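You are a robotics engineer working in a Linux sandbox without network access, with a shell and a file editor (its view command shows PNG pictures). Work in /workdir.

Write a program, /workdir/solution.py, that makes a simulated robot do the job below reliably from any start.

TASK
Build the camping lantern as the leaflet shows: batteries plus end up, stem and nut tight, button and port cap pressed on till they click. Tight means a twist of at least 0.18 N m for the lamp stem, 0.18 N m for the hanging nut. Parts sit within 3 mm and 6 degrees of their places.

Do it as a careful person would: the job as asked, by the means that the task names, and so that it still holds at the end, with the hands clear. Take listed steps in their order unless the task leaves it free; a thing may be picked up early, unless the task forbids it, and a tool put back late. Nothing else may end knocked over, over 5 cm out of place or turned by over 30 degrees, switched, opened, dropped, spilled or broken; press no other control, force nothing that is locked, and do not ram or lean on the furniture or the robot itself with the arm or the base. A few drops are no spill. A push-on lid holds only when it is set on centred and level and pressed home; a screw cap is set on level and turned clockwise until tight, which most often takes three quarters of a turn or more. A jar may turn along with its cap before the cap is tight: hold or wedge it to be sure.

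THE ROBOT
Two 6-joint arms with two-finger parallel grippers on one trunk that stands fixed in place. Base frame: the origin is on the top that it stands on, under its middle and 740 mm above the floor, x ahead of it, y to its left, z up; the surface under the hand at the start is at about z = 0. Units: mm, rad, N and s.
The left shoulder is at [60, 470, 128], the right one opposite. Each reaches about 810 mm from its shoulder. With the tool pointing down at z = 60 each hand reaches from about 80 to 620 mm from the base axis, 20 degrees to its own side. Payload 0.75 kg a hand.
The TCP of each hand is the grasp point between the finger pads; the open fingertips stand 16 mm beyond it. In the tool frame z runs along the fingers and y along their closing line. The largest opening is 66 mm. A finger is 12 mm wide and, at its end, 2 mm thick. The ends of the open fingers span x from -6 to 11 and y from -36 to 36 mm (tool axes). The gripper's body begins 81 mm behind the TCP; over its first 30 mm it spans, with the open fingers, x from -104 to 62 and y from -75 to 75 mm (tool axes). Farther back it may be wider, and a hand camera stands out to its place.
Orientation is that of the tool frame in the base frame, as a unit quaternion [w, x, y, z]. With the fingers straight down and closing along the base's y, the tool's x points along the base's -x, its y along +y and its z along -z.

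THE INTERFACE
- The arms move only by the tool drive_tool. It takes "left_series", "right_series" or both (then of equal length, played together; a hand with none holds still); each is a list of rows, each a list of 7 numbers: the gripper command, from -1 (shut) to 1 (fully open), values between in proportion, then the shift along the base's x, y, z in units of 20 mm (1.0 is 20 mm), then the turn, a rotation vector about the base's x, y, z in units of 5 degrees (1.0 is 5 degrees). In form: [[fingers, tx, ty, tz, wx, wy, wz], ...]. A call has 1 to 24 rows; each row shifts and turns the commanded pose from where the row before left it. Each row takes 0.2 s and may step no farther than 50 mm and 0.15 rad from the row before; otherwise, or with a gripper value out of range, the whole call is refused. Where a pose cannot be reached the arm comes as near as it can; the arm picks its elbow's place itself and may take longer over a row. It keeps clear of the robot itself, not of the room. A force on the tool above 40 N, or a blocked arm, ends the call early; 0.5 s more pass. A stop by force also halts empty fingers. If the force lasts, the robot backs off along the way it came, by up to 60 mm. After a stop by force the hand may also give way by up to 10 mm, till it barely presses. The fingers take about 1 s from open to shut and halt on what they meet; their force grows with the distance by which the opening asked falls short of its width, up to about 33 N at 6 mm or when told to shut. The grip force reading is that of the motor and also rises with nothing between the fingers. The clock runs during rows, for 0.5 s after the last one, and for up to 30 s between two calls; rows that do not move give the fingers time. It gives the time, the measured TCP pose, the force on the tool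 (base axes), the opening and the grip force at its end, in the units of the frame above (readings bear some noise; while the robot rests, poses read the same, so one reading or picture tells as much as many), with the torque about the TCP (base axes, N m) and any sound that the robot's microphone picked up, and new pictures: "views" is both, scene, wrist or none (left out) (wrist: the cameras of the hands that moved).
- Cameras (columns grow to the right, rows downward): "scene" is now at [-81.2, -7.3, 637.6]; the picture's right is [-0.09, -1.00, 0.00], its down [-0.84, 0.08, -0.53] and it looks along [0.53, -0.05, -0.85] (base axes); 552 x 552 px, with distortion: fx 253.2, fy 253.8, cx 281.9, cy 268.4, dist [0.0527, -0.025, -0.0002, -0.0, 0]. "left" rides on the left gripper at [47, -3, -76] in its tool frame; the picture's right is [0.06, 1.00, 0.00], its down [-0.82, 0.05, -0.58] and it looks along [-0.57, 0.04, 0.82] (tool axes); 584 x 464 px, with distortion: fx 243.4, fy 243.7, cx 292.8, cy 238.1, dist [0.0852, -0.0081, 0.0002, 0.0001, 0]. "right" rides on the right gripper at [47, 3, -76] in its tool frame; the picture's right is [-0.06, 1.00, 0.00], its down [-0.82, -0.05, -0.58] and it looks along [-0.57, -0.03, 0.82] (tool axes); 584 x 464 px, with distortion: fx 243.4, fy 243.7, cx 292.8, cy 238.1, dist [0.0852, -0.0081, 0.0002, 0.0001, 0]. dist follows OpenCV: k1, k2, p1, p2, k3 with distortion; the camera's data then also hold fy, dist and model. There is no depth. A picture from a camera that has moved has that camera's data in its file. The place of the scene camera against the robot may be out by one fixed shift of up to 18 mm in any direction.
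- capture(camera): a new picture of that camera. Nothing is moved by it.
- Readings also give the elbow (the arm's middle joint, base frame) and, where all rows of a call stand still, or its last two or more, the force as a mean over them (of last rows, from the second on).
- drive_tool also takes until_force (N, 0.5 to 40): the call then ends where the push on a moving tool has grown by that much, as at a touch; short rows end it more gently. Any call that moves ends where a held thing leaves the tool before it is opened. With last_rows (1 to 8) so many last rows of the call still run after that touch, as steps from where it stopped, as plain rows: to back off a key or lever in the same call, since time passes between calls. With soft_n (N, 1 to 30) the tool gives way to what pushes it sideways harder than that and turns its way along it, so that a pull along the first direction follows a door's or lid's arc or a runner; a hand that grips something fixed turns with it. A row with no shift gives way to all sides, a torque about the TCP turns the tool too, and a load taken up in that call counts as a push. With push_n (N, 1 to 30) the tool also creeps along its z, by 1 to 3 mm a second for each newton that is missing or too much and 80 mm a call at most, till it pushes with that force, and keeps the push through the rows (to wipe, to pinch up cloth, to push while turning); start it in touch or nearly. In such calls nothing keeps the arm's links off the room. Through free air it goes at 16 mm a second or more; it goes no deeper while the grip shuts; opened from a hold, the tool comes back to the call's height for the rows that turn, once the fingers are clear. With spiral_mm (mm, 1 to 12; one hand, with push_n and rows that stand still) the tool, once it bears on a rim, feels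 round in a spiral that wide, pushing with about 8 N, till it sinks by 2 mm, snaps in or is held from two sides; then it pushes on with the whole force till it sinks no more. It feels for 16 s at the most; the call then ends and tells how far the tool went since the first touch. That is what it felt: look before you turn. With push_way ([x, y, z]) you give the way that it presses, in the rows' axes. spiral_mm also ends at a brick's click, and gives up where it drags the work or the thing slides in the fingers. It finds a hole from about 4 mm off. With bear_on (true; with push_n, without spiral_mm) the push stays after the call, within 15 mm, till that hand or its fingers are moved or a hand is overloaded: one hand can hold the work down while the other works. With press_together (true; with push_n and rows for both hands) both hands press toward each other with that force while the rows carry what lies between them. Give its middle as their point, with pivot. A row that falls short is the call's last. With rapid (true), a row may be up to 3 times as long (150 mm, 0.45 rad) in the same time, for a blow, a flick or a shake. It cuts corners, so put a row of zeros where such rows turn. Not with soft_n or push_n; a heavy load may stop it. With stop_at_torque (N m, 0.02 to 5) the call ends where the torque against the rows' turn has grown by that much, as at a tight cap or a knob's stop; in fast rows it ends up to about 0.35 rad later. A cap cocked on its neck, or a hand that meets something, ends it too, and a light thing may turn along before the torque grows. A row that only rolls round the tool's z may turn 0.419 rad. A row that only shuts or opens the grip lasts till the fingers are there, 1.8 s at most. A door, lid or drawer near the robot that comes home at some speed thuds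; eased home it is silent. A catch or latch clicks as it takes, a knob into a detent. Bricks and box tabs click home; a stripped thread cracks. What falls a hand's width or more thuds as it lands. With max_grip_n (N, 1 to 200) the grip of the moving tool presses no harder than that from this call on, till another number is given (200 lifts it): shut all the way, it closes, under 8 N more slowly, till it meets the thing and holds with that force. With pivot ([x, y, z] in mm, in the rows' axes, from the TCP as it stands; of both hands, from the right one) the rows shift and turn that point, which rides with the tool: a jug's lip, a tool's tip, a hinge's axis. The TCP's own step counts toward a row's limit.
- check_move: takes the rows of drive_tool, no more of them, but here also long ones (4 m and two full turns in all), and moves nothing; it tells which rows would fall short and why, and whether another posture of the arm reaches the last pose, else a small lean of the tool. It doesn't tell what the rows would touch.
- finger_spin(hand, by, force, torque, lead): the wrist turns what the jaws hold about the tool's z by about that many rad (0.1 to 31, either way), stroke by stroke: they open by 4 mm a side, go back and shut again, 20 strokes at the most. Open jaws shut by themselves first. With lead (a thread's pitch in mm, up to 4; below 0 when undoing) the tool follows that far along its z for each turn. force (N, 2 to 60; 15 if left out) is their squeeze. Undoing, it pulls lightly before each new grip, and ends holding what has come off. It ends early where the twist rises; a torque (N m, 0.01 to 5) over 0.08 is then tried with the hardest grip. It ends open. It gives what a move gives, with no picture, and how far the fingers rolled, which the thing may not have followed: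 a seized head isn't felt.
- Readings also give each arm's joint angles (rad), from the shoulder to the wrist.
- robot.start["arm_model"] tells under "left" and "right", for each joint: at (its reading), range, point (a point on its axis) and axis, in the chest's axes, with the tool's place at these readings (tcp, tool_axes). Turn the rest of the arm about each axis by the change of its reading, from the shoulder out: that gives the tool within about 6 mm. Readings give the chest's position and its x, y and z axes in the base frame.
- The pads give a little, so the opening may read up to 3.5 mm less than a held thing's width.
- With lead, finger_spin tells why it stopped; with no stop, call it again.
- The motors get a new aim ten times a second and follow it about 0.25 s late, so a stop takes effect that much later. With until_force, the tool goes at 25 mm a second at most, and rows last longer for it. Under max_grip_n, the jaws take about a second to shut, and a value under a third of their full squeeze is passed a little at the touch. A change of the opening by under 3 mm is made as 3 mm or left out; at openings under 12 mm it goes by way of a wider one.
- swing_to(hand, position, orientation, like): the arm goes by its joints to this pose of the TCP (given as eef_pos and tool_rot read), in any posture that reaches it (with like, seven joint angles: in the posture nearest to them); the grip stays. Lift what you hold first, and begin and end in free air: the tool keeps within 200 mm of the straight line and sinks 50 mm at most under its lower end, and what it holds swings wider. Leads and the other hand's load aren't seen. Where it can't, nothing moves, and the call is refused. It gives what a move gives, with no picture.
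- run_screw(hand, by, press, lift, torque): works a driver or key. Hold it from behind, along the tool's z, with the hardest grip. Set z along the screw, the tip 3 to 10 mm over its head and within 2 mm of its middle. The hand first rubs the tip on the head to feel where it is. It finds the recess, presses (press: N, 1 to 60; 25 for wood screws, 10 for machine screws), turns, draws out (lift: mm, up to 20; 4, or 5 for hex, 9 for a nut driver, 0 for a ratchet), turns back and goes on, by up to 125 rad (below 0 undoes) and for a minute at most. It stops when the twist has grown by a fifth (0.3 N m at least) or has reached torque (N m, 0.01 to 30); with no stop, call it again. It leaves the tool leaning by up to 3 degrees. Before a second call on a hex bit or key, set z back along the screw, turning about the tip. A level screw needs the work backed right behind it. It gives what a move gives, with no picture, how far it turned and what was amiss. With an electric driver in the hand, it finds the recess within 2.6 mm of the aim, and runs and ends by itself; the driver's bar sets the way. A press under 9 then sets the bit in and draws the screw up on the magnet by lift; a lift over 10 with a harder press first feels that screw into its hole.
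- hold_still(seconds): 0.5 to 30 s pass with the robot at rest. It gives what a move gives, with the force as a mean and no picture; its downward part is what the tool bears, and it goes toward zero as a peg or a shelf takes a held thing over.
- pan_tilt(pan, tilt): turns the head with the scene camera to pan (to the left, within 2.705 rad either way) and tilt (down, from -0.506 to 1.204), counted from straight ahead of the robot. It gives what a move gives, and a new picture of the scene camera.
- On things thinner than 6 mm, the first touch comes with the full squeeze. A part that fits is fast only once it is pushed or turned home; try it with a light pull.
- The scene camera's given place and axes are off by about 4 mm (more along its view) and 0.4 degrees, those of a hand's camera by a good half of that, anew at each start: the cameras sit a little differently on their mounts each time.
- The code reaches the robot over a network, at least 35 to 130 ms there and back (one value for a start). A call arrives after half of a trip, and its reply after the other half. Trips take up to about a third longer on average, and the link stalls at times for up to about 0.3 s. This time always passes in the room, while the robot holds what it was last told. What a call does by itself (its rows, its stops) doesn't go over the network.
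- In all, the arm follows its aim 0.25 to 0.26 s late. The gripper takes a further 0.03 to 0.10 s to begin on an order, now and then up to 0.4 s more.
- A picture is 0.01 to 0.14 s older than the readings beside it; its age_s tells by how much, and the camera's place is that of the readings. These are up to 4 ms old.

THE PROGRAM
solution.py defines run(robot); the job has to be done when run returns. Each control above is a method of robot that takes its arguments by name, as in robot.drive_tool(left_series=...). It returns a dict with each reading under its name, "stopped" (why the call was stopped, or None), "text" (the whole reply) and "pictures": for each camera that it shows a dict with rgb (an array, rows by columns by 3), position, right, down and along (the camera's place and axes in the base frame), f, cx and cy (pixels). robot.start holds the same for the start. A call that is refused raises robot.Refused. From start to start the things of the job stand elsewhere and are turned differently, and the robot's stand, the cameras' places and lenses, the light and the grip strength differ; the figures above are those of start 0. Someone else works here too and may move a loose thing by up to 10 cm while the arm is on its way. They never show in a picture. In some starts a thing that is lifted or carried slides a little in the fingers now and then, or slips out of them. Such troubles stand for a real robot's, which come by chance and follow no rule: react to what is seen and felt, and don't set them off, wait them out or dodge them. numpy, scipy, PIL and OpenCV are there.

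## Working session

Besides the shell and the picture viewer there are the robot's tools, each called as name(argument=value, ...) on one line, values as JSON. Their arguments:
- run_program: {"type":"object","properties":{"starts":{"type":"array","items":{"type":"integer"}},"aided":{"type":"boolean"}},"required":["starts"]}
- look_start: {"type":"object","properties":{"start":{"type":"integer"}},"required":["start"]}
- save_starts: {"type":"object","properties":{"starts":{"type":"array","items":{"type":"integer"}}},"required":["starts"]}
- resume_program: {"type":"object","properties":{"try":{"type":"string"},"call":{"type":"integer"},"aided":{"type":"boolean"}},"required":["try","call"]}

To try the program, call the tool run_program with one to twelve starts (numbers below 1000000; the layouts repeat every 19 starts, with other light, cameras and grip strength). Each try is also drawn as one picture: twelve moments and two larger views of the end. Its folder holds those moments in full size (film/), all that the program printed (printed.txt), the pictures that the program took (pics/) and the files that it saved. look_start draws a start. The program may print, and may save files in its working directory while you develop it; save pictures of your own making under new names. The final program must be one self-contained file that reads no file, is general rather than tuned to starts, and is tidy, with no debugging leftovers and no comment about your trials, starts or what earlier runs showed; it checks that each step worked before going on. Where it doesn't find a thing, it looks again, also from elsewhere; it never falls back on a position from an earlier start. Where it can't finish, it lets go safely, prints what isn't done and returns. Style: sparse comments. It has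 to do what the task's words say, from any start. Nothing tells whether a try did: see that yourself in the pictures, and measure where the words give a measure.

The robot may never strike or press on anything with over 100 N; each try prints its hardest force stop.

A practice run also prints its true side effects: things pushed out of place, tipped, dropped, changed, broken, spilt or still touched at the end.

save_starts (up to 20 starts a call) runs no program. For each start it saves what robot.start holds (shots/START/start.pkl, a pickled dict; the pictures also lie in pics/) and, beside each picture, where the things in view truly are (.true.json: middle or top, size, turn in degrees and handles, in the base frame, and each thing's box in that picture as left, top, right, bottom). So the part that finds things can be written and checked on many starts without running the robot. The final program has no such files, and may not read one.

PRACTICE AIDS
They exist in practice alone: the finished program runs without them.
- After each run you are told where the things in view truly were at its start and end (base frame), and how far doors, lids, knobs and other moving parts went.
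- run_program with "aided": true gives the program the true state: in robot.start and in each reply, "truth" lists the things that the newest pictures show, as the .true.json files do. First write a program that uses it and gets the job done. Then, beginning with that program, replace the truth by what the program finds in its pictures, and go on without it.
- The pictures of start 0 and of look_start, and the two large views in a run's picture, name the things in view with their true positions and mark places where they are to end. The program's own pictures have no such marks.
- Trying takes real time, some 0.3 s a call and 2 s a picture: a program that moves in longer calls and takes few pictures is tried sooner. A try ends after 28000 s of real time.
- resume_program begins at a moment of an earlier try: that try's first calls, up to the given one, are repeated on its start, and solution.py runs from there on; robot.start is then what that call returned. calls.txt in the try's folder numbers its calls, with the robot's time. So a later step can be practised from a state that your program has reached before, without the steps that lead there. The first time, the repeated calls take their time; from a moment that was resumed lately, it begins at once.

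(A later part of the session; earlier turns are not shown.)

run_program(starts=[0,1,2,3,4,5,6,7,8,9])

```text
start 0: the program ran to its end; ended at 16 s after 7 calls; force stops 0; side effects: none; picture: runs/007_start0/film.png
truly, at the start (base frame, mm): lantern base middle [345.0, -82.0, 50.0], turned -79.0 degrees; large battery middle [230.0, 55.0, 25.0], turned -58.0 degrees; guard rod middle [188.0, 276.0, 88.0], turned -85.0 degrees; large battery middle [482.0, -76.0, 25.0], turned 81.0 degrees; guard rod middle [230.0, 280.0, 88.0], turned -85.0 degrees; large battery middle [442.0, 200.0, 25.0], turned 167.0 degrees; guard rod middle [273.0, 283.0, 88.0], turned -85.0 degrees; large battery middle [331.0, 96.0, 25.0], turned -145.0 degrees; guard rod middle [316.0, 287.0, 88.0], turned -85.0 degrees; battery cover middle [446.0, 74.0, 23.0], turned -88.0 degrees; diffuser tube middle [142.0, 130.0, 37.0], turned -80.0 degrees; globe seal middle [345.0, -464.0, 4.0], turned 83.0 degrees; lantern globe middle [455.0, -290.0, 50.0], turned -91.0 degrees; reflector disc middle [309.0, -289.0, 12.0], turned -91.0 degrees; lantern hood middle [575.0, -440.0, 20.0], turned 113.0 degrees; lamp stem middle [372.0, 292.0, 76.0], turned -85.0 degrees
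truly, at the end (base frame, mm): lantern base middle [345.0, -82.0, 50.0], turned -79.0 degrees; large battery middle [230.0, 55.0, 25.0], turned -58.0 degrees; guard rod middle [188.0, 276.0, 88.0], turned -85.0 degrees; large battery middle [482.0, -76.0, 25.0], turned 81.0 degrees; guard rod middle [230.0, 280.0, 88.0], turned -85.0 degrees; large battery middle [442.0, 200.0, 25.0], turned 167.0 degrees; guard rod middle [273.0, 283.0, 88.0], turned -85.0 degrees; large battery middle [331.0, 96.0, 25.0], turned -145.0 degrees; guard rod middle [316.0, 287.0, 88.0], turned -85.0 degrees; battery cover middle [446.0, 74.0, 23.0], turned -88.0 degrees; diffuser tube middle [142.0, 130.0, 37.0], turned -80.0 degrees; globe seal middle [345.0, -464.0, 4.0], turned 83.0 degrees; lantern globe middle [455.0, -290.0, 50.0], turned -91.0 degrees; reflector disc middle [309.0, -289.0, 12.0], turned -91.0 degrees; lantern hood middle [575.0, -440.0, 20.0], turned 113.0 degrees; lamp stem middle [372.0, 292.0, 76.0], turned -85.0 degrees
['leaflet']

start 1: the program ran to its end; ended at 15 s after 7 calls; force stops 0; side effects: none; picture: runs/007_start1/film.png
truly, at the start (base frame, mm): lantern base middle [188.0, -11.0, 50.0], turned -43.0 degrees; large battery middle [328.0, -215.0, 25.0], turned -156.0 degrees; guard rod middle [320.0, 348.0, 88.0], turned -80.0 degrees; large battery middle [122.0, 197.0, 25.0], turned 13.0 degrees; guard rod middle [362.0, 356.0, 88.0], turned -80.0 degrees; large battery middle [290.0, 272.0, 25.0], turned -177.0 degrees; guard rod middle [405.0, 364.0, 88.0], turned -80.0 degrees; large battery middle [348.0, 287.0, 25.0], turned -30.0 degrees; guard rod middle [447.0, 372.0, 88.0], turned -80.0 degrees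; battery cover middle [393.0, 185.0, 23.0], turned -19.0 degrees; diffuser tube middle [106.0, 257.0, 37.0], turned 58.0 degrees; globe seal middle [443.0, -160.0, 4.0], turned 2.0 degrees; lantern globe middle [572.0, -185.0, 50.0], turned -9.0 degrees; reflector disc middle [372.0, -8.0, 12.0], turned -151.0 degrees; lantern hood middle [597.0, -352.0, 20.0], turned 158.0 degrees; lamp stem middle [502.0, 382.0, 76.0], turned -80.0 degrees
truly, at the end (base frame, mm): lantern base middle [188.0, -11.0, 50.0], turned -43.0 degrees; large battery middle [328.0, -215.0, 25.0], turned -156.0 degrees; guard rod middle [320.0, 348.0, 88.0], turned -80.0 degrees; large battery middle [122.0, 197.0, 25.0], turned 13.0 degrees; guard rod middle [362.0, 356.0, 88.0], turned -80.0 degrees; large battery middle [290.0, 272.0, 25.0], turned -177.0 degrees; guard rod middle [405.0, 364.0, 88.0], turned -80.0 degrees; large battery middle [348.0, 287.0, 25.0], turned -30.0 degrees; guard rod middle [447.0, 372.0, 88.0], turned -80.0 degrees; battery cover middle [393.0, 185.0, 23.0], turned -19.0 degrees; diffuser tube middle [106.0, 257.0, 37.0], turned 58.0 degrees; globe seal middle [443.0, -160.0, 4.0], turned 2.0 degrees; lantern globe middle [572.0, -185.0, 50.0], turned -9.0 degrees; reflector disc middle [372.0, -8.0, 12.0], turned -151.0 degrees; lantern hood middle [597.0, -352.0, 20.0], turned 158.0 degrees; lamp stem middle [502.0, 382.0, 76.0], turned -80.0 degrees
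['leaflet']

start 2: the program ran to its end; ended at 15 s after 7 calls; force stops 0; side effects: none; picture: runs/007_start2/film.png
truly, at the start (base frame, mm): lantern base middle [276.0, -69.0, 50.0], turned -94.0 degrees; large battery middle [162.0, 103.0, 25.0], turned 166.0 degrees; guard rod middle [298.0, 291.0, 88.0], turned -94.0 degrees; large battery middle [349.0, 379.0, 25.0], turned -118.0 degrees; guard rod middle [340.0, 288.0, 88.0], turned -94.0 degrees; large battery middle [58.0, 258.0, 25.0], turned 100.0 degrees; guard rod middle [383.0, 285.0, 88.0], turned -94.0 degrees; large battery middle [160.0, 36.0, 25.0], turned -27.0 degrees; guard rod middle [426.0, 283.0, 88.0], turned -94.0 degrees; battery cover middle [360.0, 136.0, 23.0], turned -94.0 degrees; diffuser tube middle [181.0, 322.0, 37.0], turned -18.0 degrees; globe seal middle [109.0, -204.0, 4.0], turned 130.0 degrees; lantern globe middle [380.0, -292.0, 50.0], turned -81.0 degrees; reflector disc middle [223.0, -376.0, 12.0], turned -85.0 degrees; lantern hood middle [379.0, -485.0, 20.0], turned 121.0 degrees; lamp stem middle [482.0, 279.0, 76.0], turned -94.0 degrees
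truly, at the end (base frame, mm): lantern base middle [276.0, -69.0, 50.0], turned -94.0 degrees; large battery middle [162.0, 103.0, 25.0], turned 166.0 degrees; guard rod middle [298.0, 291.0, 88.0], turned -94.0 degrees; large battery middle [349.0, 379.0, 25.0], turned -118.0 degrees; guard rod middle [340.0, 288.0, 88.0], turned -94.0 degrees; large battery middle [58.0, 258.0, 25.0], turned 100.0 degrees; guard rod middle [383.0, 285.0, 88.0], turned -94.0 degrees; large battery middle [160.0, 36.0, 25.0], turned -27.0 degrees; guard rod middle [426.0, 283.0, 88.0], turned -94.0 degrees; battery cover middle [360.0, 136.0, 23.0], turned -94.0 degrees; diffuser tube middle [181.0, 322.0, 37.0], turned -18.0 degrees; globe seal middle [109.0, -204.0, 4.0], turned 130.0 degrees; lantern globe middle [380.0, -292.0, 50.0], turned -81.0 degrees; reflector disc middle [223.0, -376.0, 12.0], turned -85.0 degrees; lantern hood middle [379.0, -485.0, 20.0], turned 121.0 degrees; lamp stem middle [482.0, 279.0, 76.0], turned -94.0 degrees
['nut']

start 3: the program ran to its end; ended at 16 s after 7 calls; force stops 0; side effects: none; picture: runs/007_start3/film.png
truly, at the start (base frame, mm): lantern base middle [371.0, -70.0, 50.0], turned -94.0 degrees; large battery middle [205.0, -56.0, 25.0], turned -61.0 degrees; guard rod middle [250.0, 272.0, 88.0], turned -93.0 degrees; large battery middle [197.0, 127.0, 25.0], turned -175.0 degrees; guard rod middle [292.0, 270.0, 88.0], turned -93.0 degrees; large battery middle [261.0, 25.0, 25.0], turned -173.0 degrees; guard rod middle [335.0, 268.0, 88.0], turned -93.0 degrees; large battery middle [505.0, -87.0, 25.0], turned 36.0 degrees; guard rod middle [378.0, 266.0, 88.0], turned -93.0 degrees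; battery cover middle [387.0, 123.0, 23.0], turned -80.0 degrees; diffuser tube middle [486.0, 77.0, 37.0], turned -136.0 degrees; globe seal middle [222.0, -167.0, 4.0], turned -97.0 degrees; lantern globe middle [403.0, -266.0, 50.0], turned 154.0 degrees; reflector disc middle [192.0, -359.0, 12.0], turned 95.0 degrees; lantern hood middle [492.0, -513.0, 20.0], turned 85.0 degrees; lamp stem middle [434.0, 263.0, 76.0], turned -93.0 degrees
truly, at the end (base frame, mm): lantern base middle [371.0, -70.0, 50.0], turned -94.0 degrees; large battery middle [205.0, -56.0, 25.0], turned -61.0 degrees; guard rod middle [250.0, 272.0, 88.0], turned -93.0 degrees; large battery middle [197.0, 127.0, 25.0], turned -175.0 degrees; guard rod middle [292.0, 270.0, 88.0], turned -93.0 degrees; large battery middle [261.0, 25.0, 25.0], turned -173.0 degrees; guard rod middle [335.0, 268.0, 88.0], turned -93.0 degrees; large battery middle [505.0, -87.0, 25.0], turned 36.0 degrees; guard rod middle [378.0, 266.0, 88.0], turned -93.0 degrees; battery cover middle [387.0, 123.0, 23.0], turned -80.0 degrees; diffuser tube middle [486.0, 77.0, 37.0], turned -136.0 degrees; globe seal middle [222.0, -167.0, 4.0], turned -97.0 degrees; lantern globe middle [403.0, -266.0, 50.0], turned 154.0 degrees; reflector disc middle [192.0, -359.0, 12.0], turned 95.0 degrees; lantern hood middle [492.0, -513.0, 20.0], turned 85.0 degrees; lamp stem middle [434.0, 263.0, 76.0], turned -93.0 degrees
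['leaflet', 'diffuser']

start 4: the program ran to its end; ended at 16 s after 7 calls; force stops 0; side effects: none; picture: runs/007_start4/film.png
truly, at the start (base frame, mm): lantern base middle [232.0, -30.0, 50.0], turned -94.0 degrees; large battery middle [345.0, -108.0, 25.0], turned 90.0 degrees; guard rod middle [228.0, 303.0, 88.0], turned -92.0 degrees; large battery middle [366.0, 413.0, 25.0], turned -43.0 degrees; guard rod middle [271.0, 301.0, 88.0], turned -92.0 degrees; large battery middle [417.0, 225.0, 25.0], turned -116.0 degrees; guard rod middle [314.0, 300.0, 88.0], turned -92.0 degrees; large battery middle [185.0, 169.0, 25.0], turned -29.0 degrees; guard rod middle [357.0, 298.0, 88.0], turned -92.0 degrees; battery cover middle [286.0, 120.0, 23.0], turned 13.0 degrees; diffuser tube middle [441.0, 410.0, 37.0], turned 179.0 degrees; globe seal middle [-25.0, -219.0, 4.0], turned -15.0 degrees; lantern globe middle [461.0, -298.0, 50.0], turned -24.0 degrees; reflector disc middle [227.0, -300.0, 12.0], turned -115.0 degrees; lantern hood middle [429.0, -449.0, 20.0], turned -83.0 degrees; lamp stem middle [413.0, 296.0, 76.0], turned -92.0 degrees
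truly, at the end (base frame, mm): lantern base middle [232.0, -30.0, 50.0], turned -94.0 degrees; large battery middle [345.0, -108.0, 25.0], turned 90.0 degrees; guard rod middle [228.0, 303.0, 88.0], turned -92.0 degrees; large battery middle [366.0, 413.0, 25.0], turned -43.0 degrees; guard rod middle [271.0, 301.0, 88.0], turned -92.0 degrees; large battery middle [417.0, 225.0, 25.0], turned -116.0 degrees; guard rod middle [314.0, 300.0, 88.0], turned -92.0 degrees; large battery middle [185.0, 169.0, 25.0], turned -29.0 degrees; guard rod middle [357.0, 298.0, 88.0], turned -92.0 degrees; battery cover middle [286.0, 120.0, 23.0], turned 13.0 degrees; diffuser tube middle [441.0, 410.0, 37.0], turned 179.0 degrees; globe seal middle [-25.0, -219.0, 4.0], turned -15.0 degrees; lantern globe middle [461.0, -298.0, 50.0], turned -24.0 degrees; reflector disc middle [227.0, -300.0, 12.0], turned -115.0 degrees; lantern hood middle [429.0, -449.0, 20.0], turned -83.0 degrees; lamp stem middle [413.0, 296.0, 76.0], turned -92.0 degrees
[]

start 5: the program ran to its end; ended at 16 s after 7 calls; force stops 0; side effects: none; picture: runs/007_start5/film.png
truly, at the start (base frame, mm): lantern base middle [386.0, 32.0, 50.0], turned -93.0 degrees; large battery middle [523.0, 226.0, 25.0], turned 53.0 degrees; guard rod middle [419.0, 409.0, 88.0], turned -106.0 degrees; large battery middle [375.0, 475.0, 25.0], turned -31.0 degrees; guard rod middle [460.0, 397.0, 88.0], turned -106.0 degrees; large battery middle [485.0, -87.0, 25.0], turned -37.0 degrees; guard rod middle [501.0, 384.0, 88.0], turned -106.0 degrees; large battery middle [136.0, 250.0, 25.0], turned 24.0 degrees; guard rod middle [543.0, 372.0, 88.0], turned -106.0 degrees;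 battery cover middle [417.0, 191.0, 23.0], turned 36.0 degrees; diffuser tube middle [223.0, 172.0, 37.0], turned -166.0 degrees; globe seal middle [294.0, -195.0, 4.0], turned -34.0 degrees; lantern globe middle [534.0, -234.0, 50.0], turned -19.0 degrees; reflector disc middle [414.0, -180.0, 12.0], turned -1.0 degrees; lantern hood middle [447.0, -384.0, 20.0], turned 85.0 degrees; lamp stem middle [596.0, 357.0, 76.0], turned -106.0 degrees
truly, at the end (base frame, mm): lantern base middle [386.0, 32.0, 50.0], turned -93.0 degrees; large battery middle [523.0, 226.0, 25.0], turned 53.0 degrees; guard rod middle [419.0, 409.0, 88.0], turned -106.0 degrees; large battery middle [375.0, 475.0, 25.0], turned -31.0 degrees; guard rod middle [460.0, 397.0, 88.0], turned -106.0 degrees; large battery middle [485.0, -87.0, 25.0], turned -37.0 degrees; guard rod middle [501.0, 384.0, 88.0], turned -106.0 degrees; large battery middle [136.0, 250.0, 25.0], turned 24.0 degrees; guard rod middle [543.0, 372.0, 88.0], turned -106.0 degrees; battery cover middle [417.0, 191.0, 23.0], turned 36.0 degrees; diffuser tube middle [223.0, 172.0, 37.0], turned -166.0 degrees; globe seal middle [294.0, -195.0, 4.0], turned -34.0 degrees; lantern globe middle [534.0, -234.0, 50.0], turned -19.0 degrees; reflector disc middle [414.0, -180.0, 12.0], turned -1.0 degrees; lantern hood middle [447.0, -384.0, 20.0], turned 85.0 degrees; lamp stem middle [596.0, 357.0, 76.0], turned -106.0 degrees
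['leaflet']

start 6: the program ran to its end; ended at 17 s after 8 calls; force stops 0; side effects: none; picture: runs/007_start6/film.png
truly, at the start (base frame, mm): lantern base middle [376.0, -88.0, 50.0], turned 114.0 degrees; large battery middle [130.0, 182.0, 25.0], turned -93.0 degrees; guard rod middle [302.0, 244.0, 88.0], turned -94.0 degrees; large battery middle [276.0, 90.0, 25.0], turned 28.0 degrees; guard rod middle [345.0, 241.0, 88.0], turned -94.0 degrees; large battery middle [202.0, 263.0, 25.0], turned -37.0 degrees; guard rod middle [388.0, 238.0, 88.0], turned -94.0 degrees; large battery middle [465.0, 373.0, 25.0], turned 157.0 degrees; guard rod middle [431.0, 234.0, 88.0], turned -94.0 degrees; battery cover middle [436.0, 96.0, 23.0], turned -116.0 degrees; diffuser tube middle [273.0, 166.0, 37.0], turned 127.0 degrees; globe seal middle [291.0, -285.0, 4.0], turned -79.0 degrees; lantern globe middle [503.0, -266.0, 50.0], turned -102.0 degrees; reflector disc middle [228.0, -409.0, 12.0], turned 86.0 degrees; lantern hood middle [552.0, -445.0, 20.0], turned 58.0 degrees; lamp stem middle [487.0, 230.0, 76.0], turned -94.0 degrees
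truly, at the end (base frame, mm): lantern base middle [376.0, -88.0, 50.0], turned 114.0 degrees; large battery middle [130.0, 182.0, 25.0], turned -93.0 degrees; guard rod middle [302.0, 244.0, 88.0], turned -94.0 degrees; large battery middle [276.0, 90.0, 25.0], turned 28.0 degrees; guard rod middle [345.0, 241.0, 88.0], turned -94.0 degrees; large battery middle [202.0, 263.0, 25.0], turned -37.0 degrees; guard rod middle [388.0, 238.0, 88.0], turned -94.0 degrees; large battery middle [465.0, 373.0, 25.0], turned 157.0 degrees; guard rod middle [431.0, 234.0, 88.0], turned -94.0 degrees; battery cover middle [436.0, 96.0, 23.0], turned -116.0 degrees; diffuser tube middle [273.0, 166.0, 37.0], turned 127.0 degrees; globe seal middle [291.0, -285.0, 4.0], turned -79.0 degrees; lantern globe middle [503.0, -266.0, 50.0], turned -102.0 degrees; reflector disc middle [228.0, -409.0, 12.0], turned 86.0 degrees; lantern hood middle [552.0, -445.0, 20.0], turned 58.0 degrees; lamp stem middle [487.0, 230.0, 76.0], turned -94.0 degrees
['leaflet']

start 7: the program ran to its end; ended at 14 s after 6 calls; force stops 0; side effects: none; picture: runs/007_start7/film.png
truly, at the start (base frame, mm): lantern base middle [341.0, -94.0, 50.0], turned 79.0 degrees; large battery middle [382.0, 63.0, 25.0], turned -63.0 degrees; guard rod middle [287.0, 349.0, 88.0], turned -102.0 degrees; large battery middle [244.0, 242.0, 25.0], turned 97.0 degrees; guard rod middle [329.0, 341.0, 88.0], turned -102.0 degrees; large battery middle [230.0, 35.0, 25.0], turned -9.0 degrees; guard rod middle [371.0, 332.0, 88.0], turned -102.0 degrees; large battery middle [425.0, 231.0, 25.0], turned -60.0 degrees; guard rod middle [413.0, 323.0, 88.0], turned -102.0 degrees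; battery cover middle [91.0, 148.0, 23.0], turned 70.0 degrees; diffuser tube middle [331.0, 442.0, 37.0], turned -175.0 degrees; globe seal middle [188.0, -94.0, 4.0], turned 137.0 degrees; lantern globe middle [537.0, -239.0, 50.0], turned 172.0 degrees; reflector disc middle [227.0, -499.0, 12.0], turned -155.0 degrees; lantern hood middle [566.0, -395.0, 20.0], turned 108.0 degrees; lamp stem middle [468.0, 312.0, 76.0], turned -102.0 degrees
truly, at the end (base frame, mm): lantern base middle [341.0, -94.0, 50.0], turned 79.0 degrees; large battery middle [382.0, 63.0, 25.0], turned -63.0 degrees; guard rod middle [287.0, 349.0, 88.0], turned -102.0 degrees; large battery middle [244.0, 242.0, 25.0], turned 97.0 degrees; guard rod middle [329.0, 341.0, 88.0], turned -102.0 degrees; large battery middle [230.0, 35.0, 25.0], turned -9.0 degrees; guard rod middle [371.0, 332.0, 88.0], turned -102.0 degrees; large battery middle [425.0, 231.0, 25.0], turned -60.0 degrees; guard rod middle [413.0, 323.0, 88.0], turned -102.0 degrees; battery cover middle [91.0, 148.0, 23.0], turned 70.0 degrees; diffuser tube middle [331.0, 442.0, 37.0], turned -175.0 degrees; globe seal middle [188.0, -94.0, 4.0], turned 137.0 degrees; lantern globe middle [537.0, -239.0, 50.0], turned 172.0 degrees; reflector disc middle [227.0, -499.0, 12.0], turned -155.0 degrees; lantern hood middle [566.0, -395.0, 20.0], turned 108.0 degrees; lamp stem middle [468.0, 312.0, 76.0], turned -102.0 degrees
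[]

start 8: the program ran to its end; ended at 16 s after 7 calls; force stops 0; side effects: none; picture: runs/007_start8/film.png
truly, at the start (base frame, mm): lantern base middle [218.0, -64.0, 50.0], turned 30.0 degrees; large battery middle [335.0, 142.0, 25.0], turned 40.0 degrees; guard rod middle [215.0, 266.0, 88.0], turned -89.0 degrees; large battery middle [421.0, -12.0, 25.0], turned 60.0 degrees; guard rod middle [258.0, 267.0, 88.0], turned -89.0 degrees; large battery middle [171.0, 132.0, 25.0], turned -79.0 degrees; guard rod middle [301.0, 268.0, 88.0], turned -89.0 degrees; large battery middle [494.0, 284.0, 25.0], turned 106.0 degrees; guard rod middle [344.0, 268.0, 88.0], turned -89.0 degrees; battery cover middle [274.0, 403.0, 23.0], turned 42.0 degrees; diffuser tube middle [397.0, 94.0, 37.0], turned -145.0 degrees; globe seal middle [195.0, -286.0, 4.0], turned -55.0 degrees; lantern globe middle [538.0, -253.0, 50.0], turned -83.0 degrees; reflector disc middle [321.0, -296.0, 12.0], turned 87.0 degrees; lantern hood middle [473.0, -426.0, 20.0], turned 5.0 degrees; lamp stem middle [400.0, 269.0, 76.0], turned -89.0 degrees
truly, at the end (base frame, mm): lantern base middle [218.0, -64.0, 50.0], turned 30.0 degrees; large battery middle [335.0, 142.0, 25.0], turned 40.0 degrees; guard rod middle [215.0, 266.0, 88.0], turned -89.0 degrees; large battery middle [421.0, -12.0, 25.0], turned 60.0 degrees; guard rod middle [258.0, 267.0, 88.0], turned -89.0 degrees; large battery middle [171.0, 132.0, 25.0], turned -79.0 degrees; guard rod middle [301.0, 268.0, 88.0], turned -89.0 degrees; large battery middle [494.0, 284.0, 25.0], turned 106.0 degrees; guard rod middle [344.0, 268.0, 88.0], turned -89.0 degrees; battery cover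 middle [274.0, 403.0, 23.0], turned 42.0 degrees; diffuser tube middle [397.0, 94.0, 37.0], turned -145.0 degrees; globe seal middle [195.0, -286.0, 4.0], turned -55.0 degrees; lantern globe middle [538.0, -253.0, 50.0], turned -83.0 degrees; reflector disc middle [321.0, -296.0, 12.0], turned 87.0 degrees; lantern hood middle [473.0, -426.0, 20.0], turned 5.0 degrees; lamp stem middle [400.0, 269.0, 76.0], turned -89.0 degrees
['diffuser']

start 9: the program ran to its end; ended at 15 s after 7 calls; force stops 0; side effects: none; picture: runs/007_start9/film.png
truly, at the start (base frame, mm): lantern base middle [295.0, 1.0, 50.0], turned -82.0 degrees; large battery middle [148.0, 82.0, 25.0], turned -116.0 degrees; guard rod middle [240.0, 296.0, 88.0], turned -108.0 degrees; large battery middle [445.0, 133.0, 25.0], turned 20.0 degrees; guard rod middle [281.0, 283.0, 88.0], turned -108.0 degrees; large battery middle [308.0, 124.0, 25.0], turned 137.0 degrees; guard rod middle [322.0, 269.0, 88.0], turned -108.0 degrees; large battery middle [397.0, 515.0, 25.0], turned -88.0 degrees; guard rod middle [363.0, 256.0, 88.0], turned -108.0 degrees; battery cover middle [47.0, 226.0, 23.0], turned -80.0 degrees; diffuser tube middle [176.0, 177.0, 37.0], turned -111.0 degrees; globe seal middle [221.0, -366.0, 4.0], turned -97.0 degrees; lantern globe middle [118.0, -166.0, 50.0], turned 135.0 degrees; reflector disc middle [256.0, -229.0, 12.0], turned -174.0 degrees; lantern hood middle [532.0, -238.0, 20.0], turned -143.0 degrees; lamp stem middle [416.0, 238.0, 76.0], turned -108.0 degrees
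truly, at the end (base frame, mm): lantern base middle [295.0, 1.0, 50.0], turned -82.0 degrees; large battery middle [148.0, 82.0, 25.0], turned -116.0 degrees; guard rod middle [240.0, 296.0, 88.0], turned -108.0 degrees; large battery middle [445.0, 133.0, 25.0], turned 20.0 degrees; guard rod middle [281.0, 283.0, 88.0], turned -108.0 degrees; large battery middle [308.0, 124.0, 25.0], turned 137.0 degrees; guard rod middle [322.0, 269.0, 88.0], turned -108.0 degrees; large battery middle [397.0, 515.0, 25.0], turned -88.0 degrees; guard rod middle [363.0, 256.0, 88.0], turned -108.0 degrees; battery cover middle [47.0, 226.0, 23.0], turned -80.0 degrees; diffuser tube middle [176.0, 177.0, 37.0], turned -111.0 degrees; globe seal middle [221.0, -366.0, 4.0], turned -97.0 degrees; lantern globe middle [118.0, -166.0, 50.0], turned 135.0 degrees; reflector disc middle [256.0, -229.0, 12.0], turned -174.0 degrees; lantern hood middle [532.0, -238.0, 20.0], turned -143.0 degrees; lamp stem middle [416.0, 238.0, 76.0], turned -108.0 degrees
[]
```

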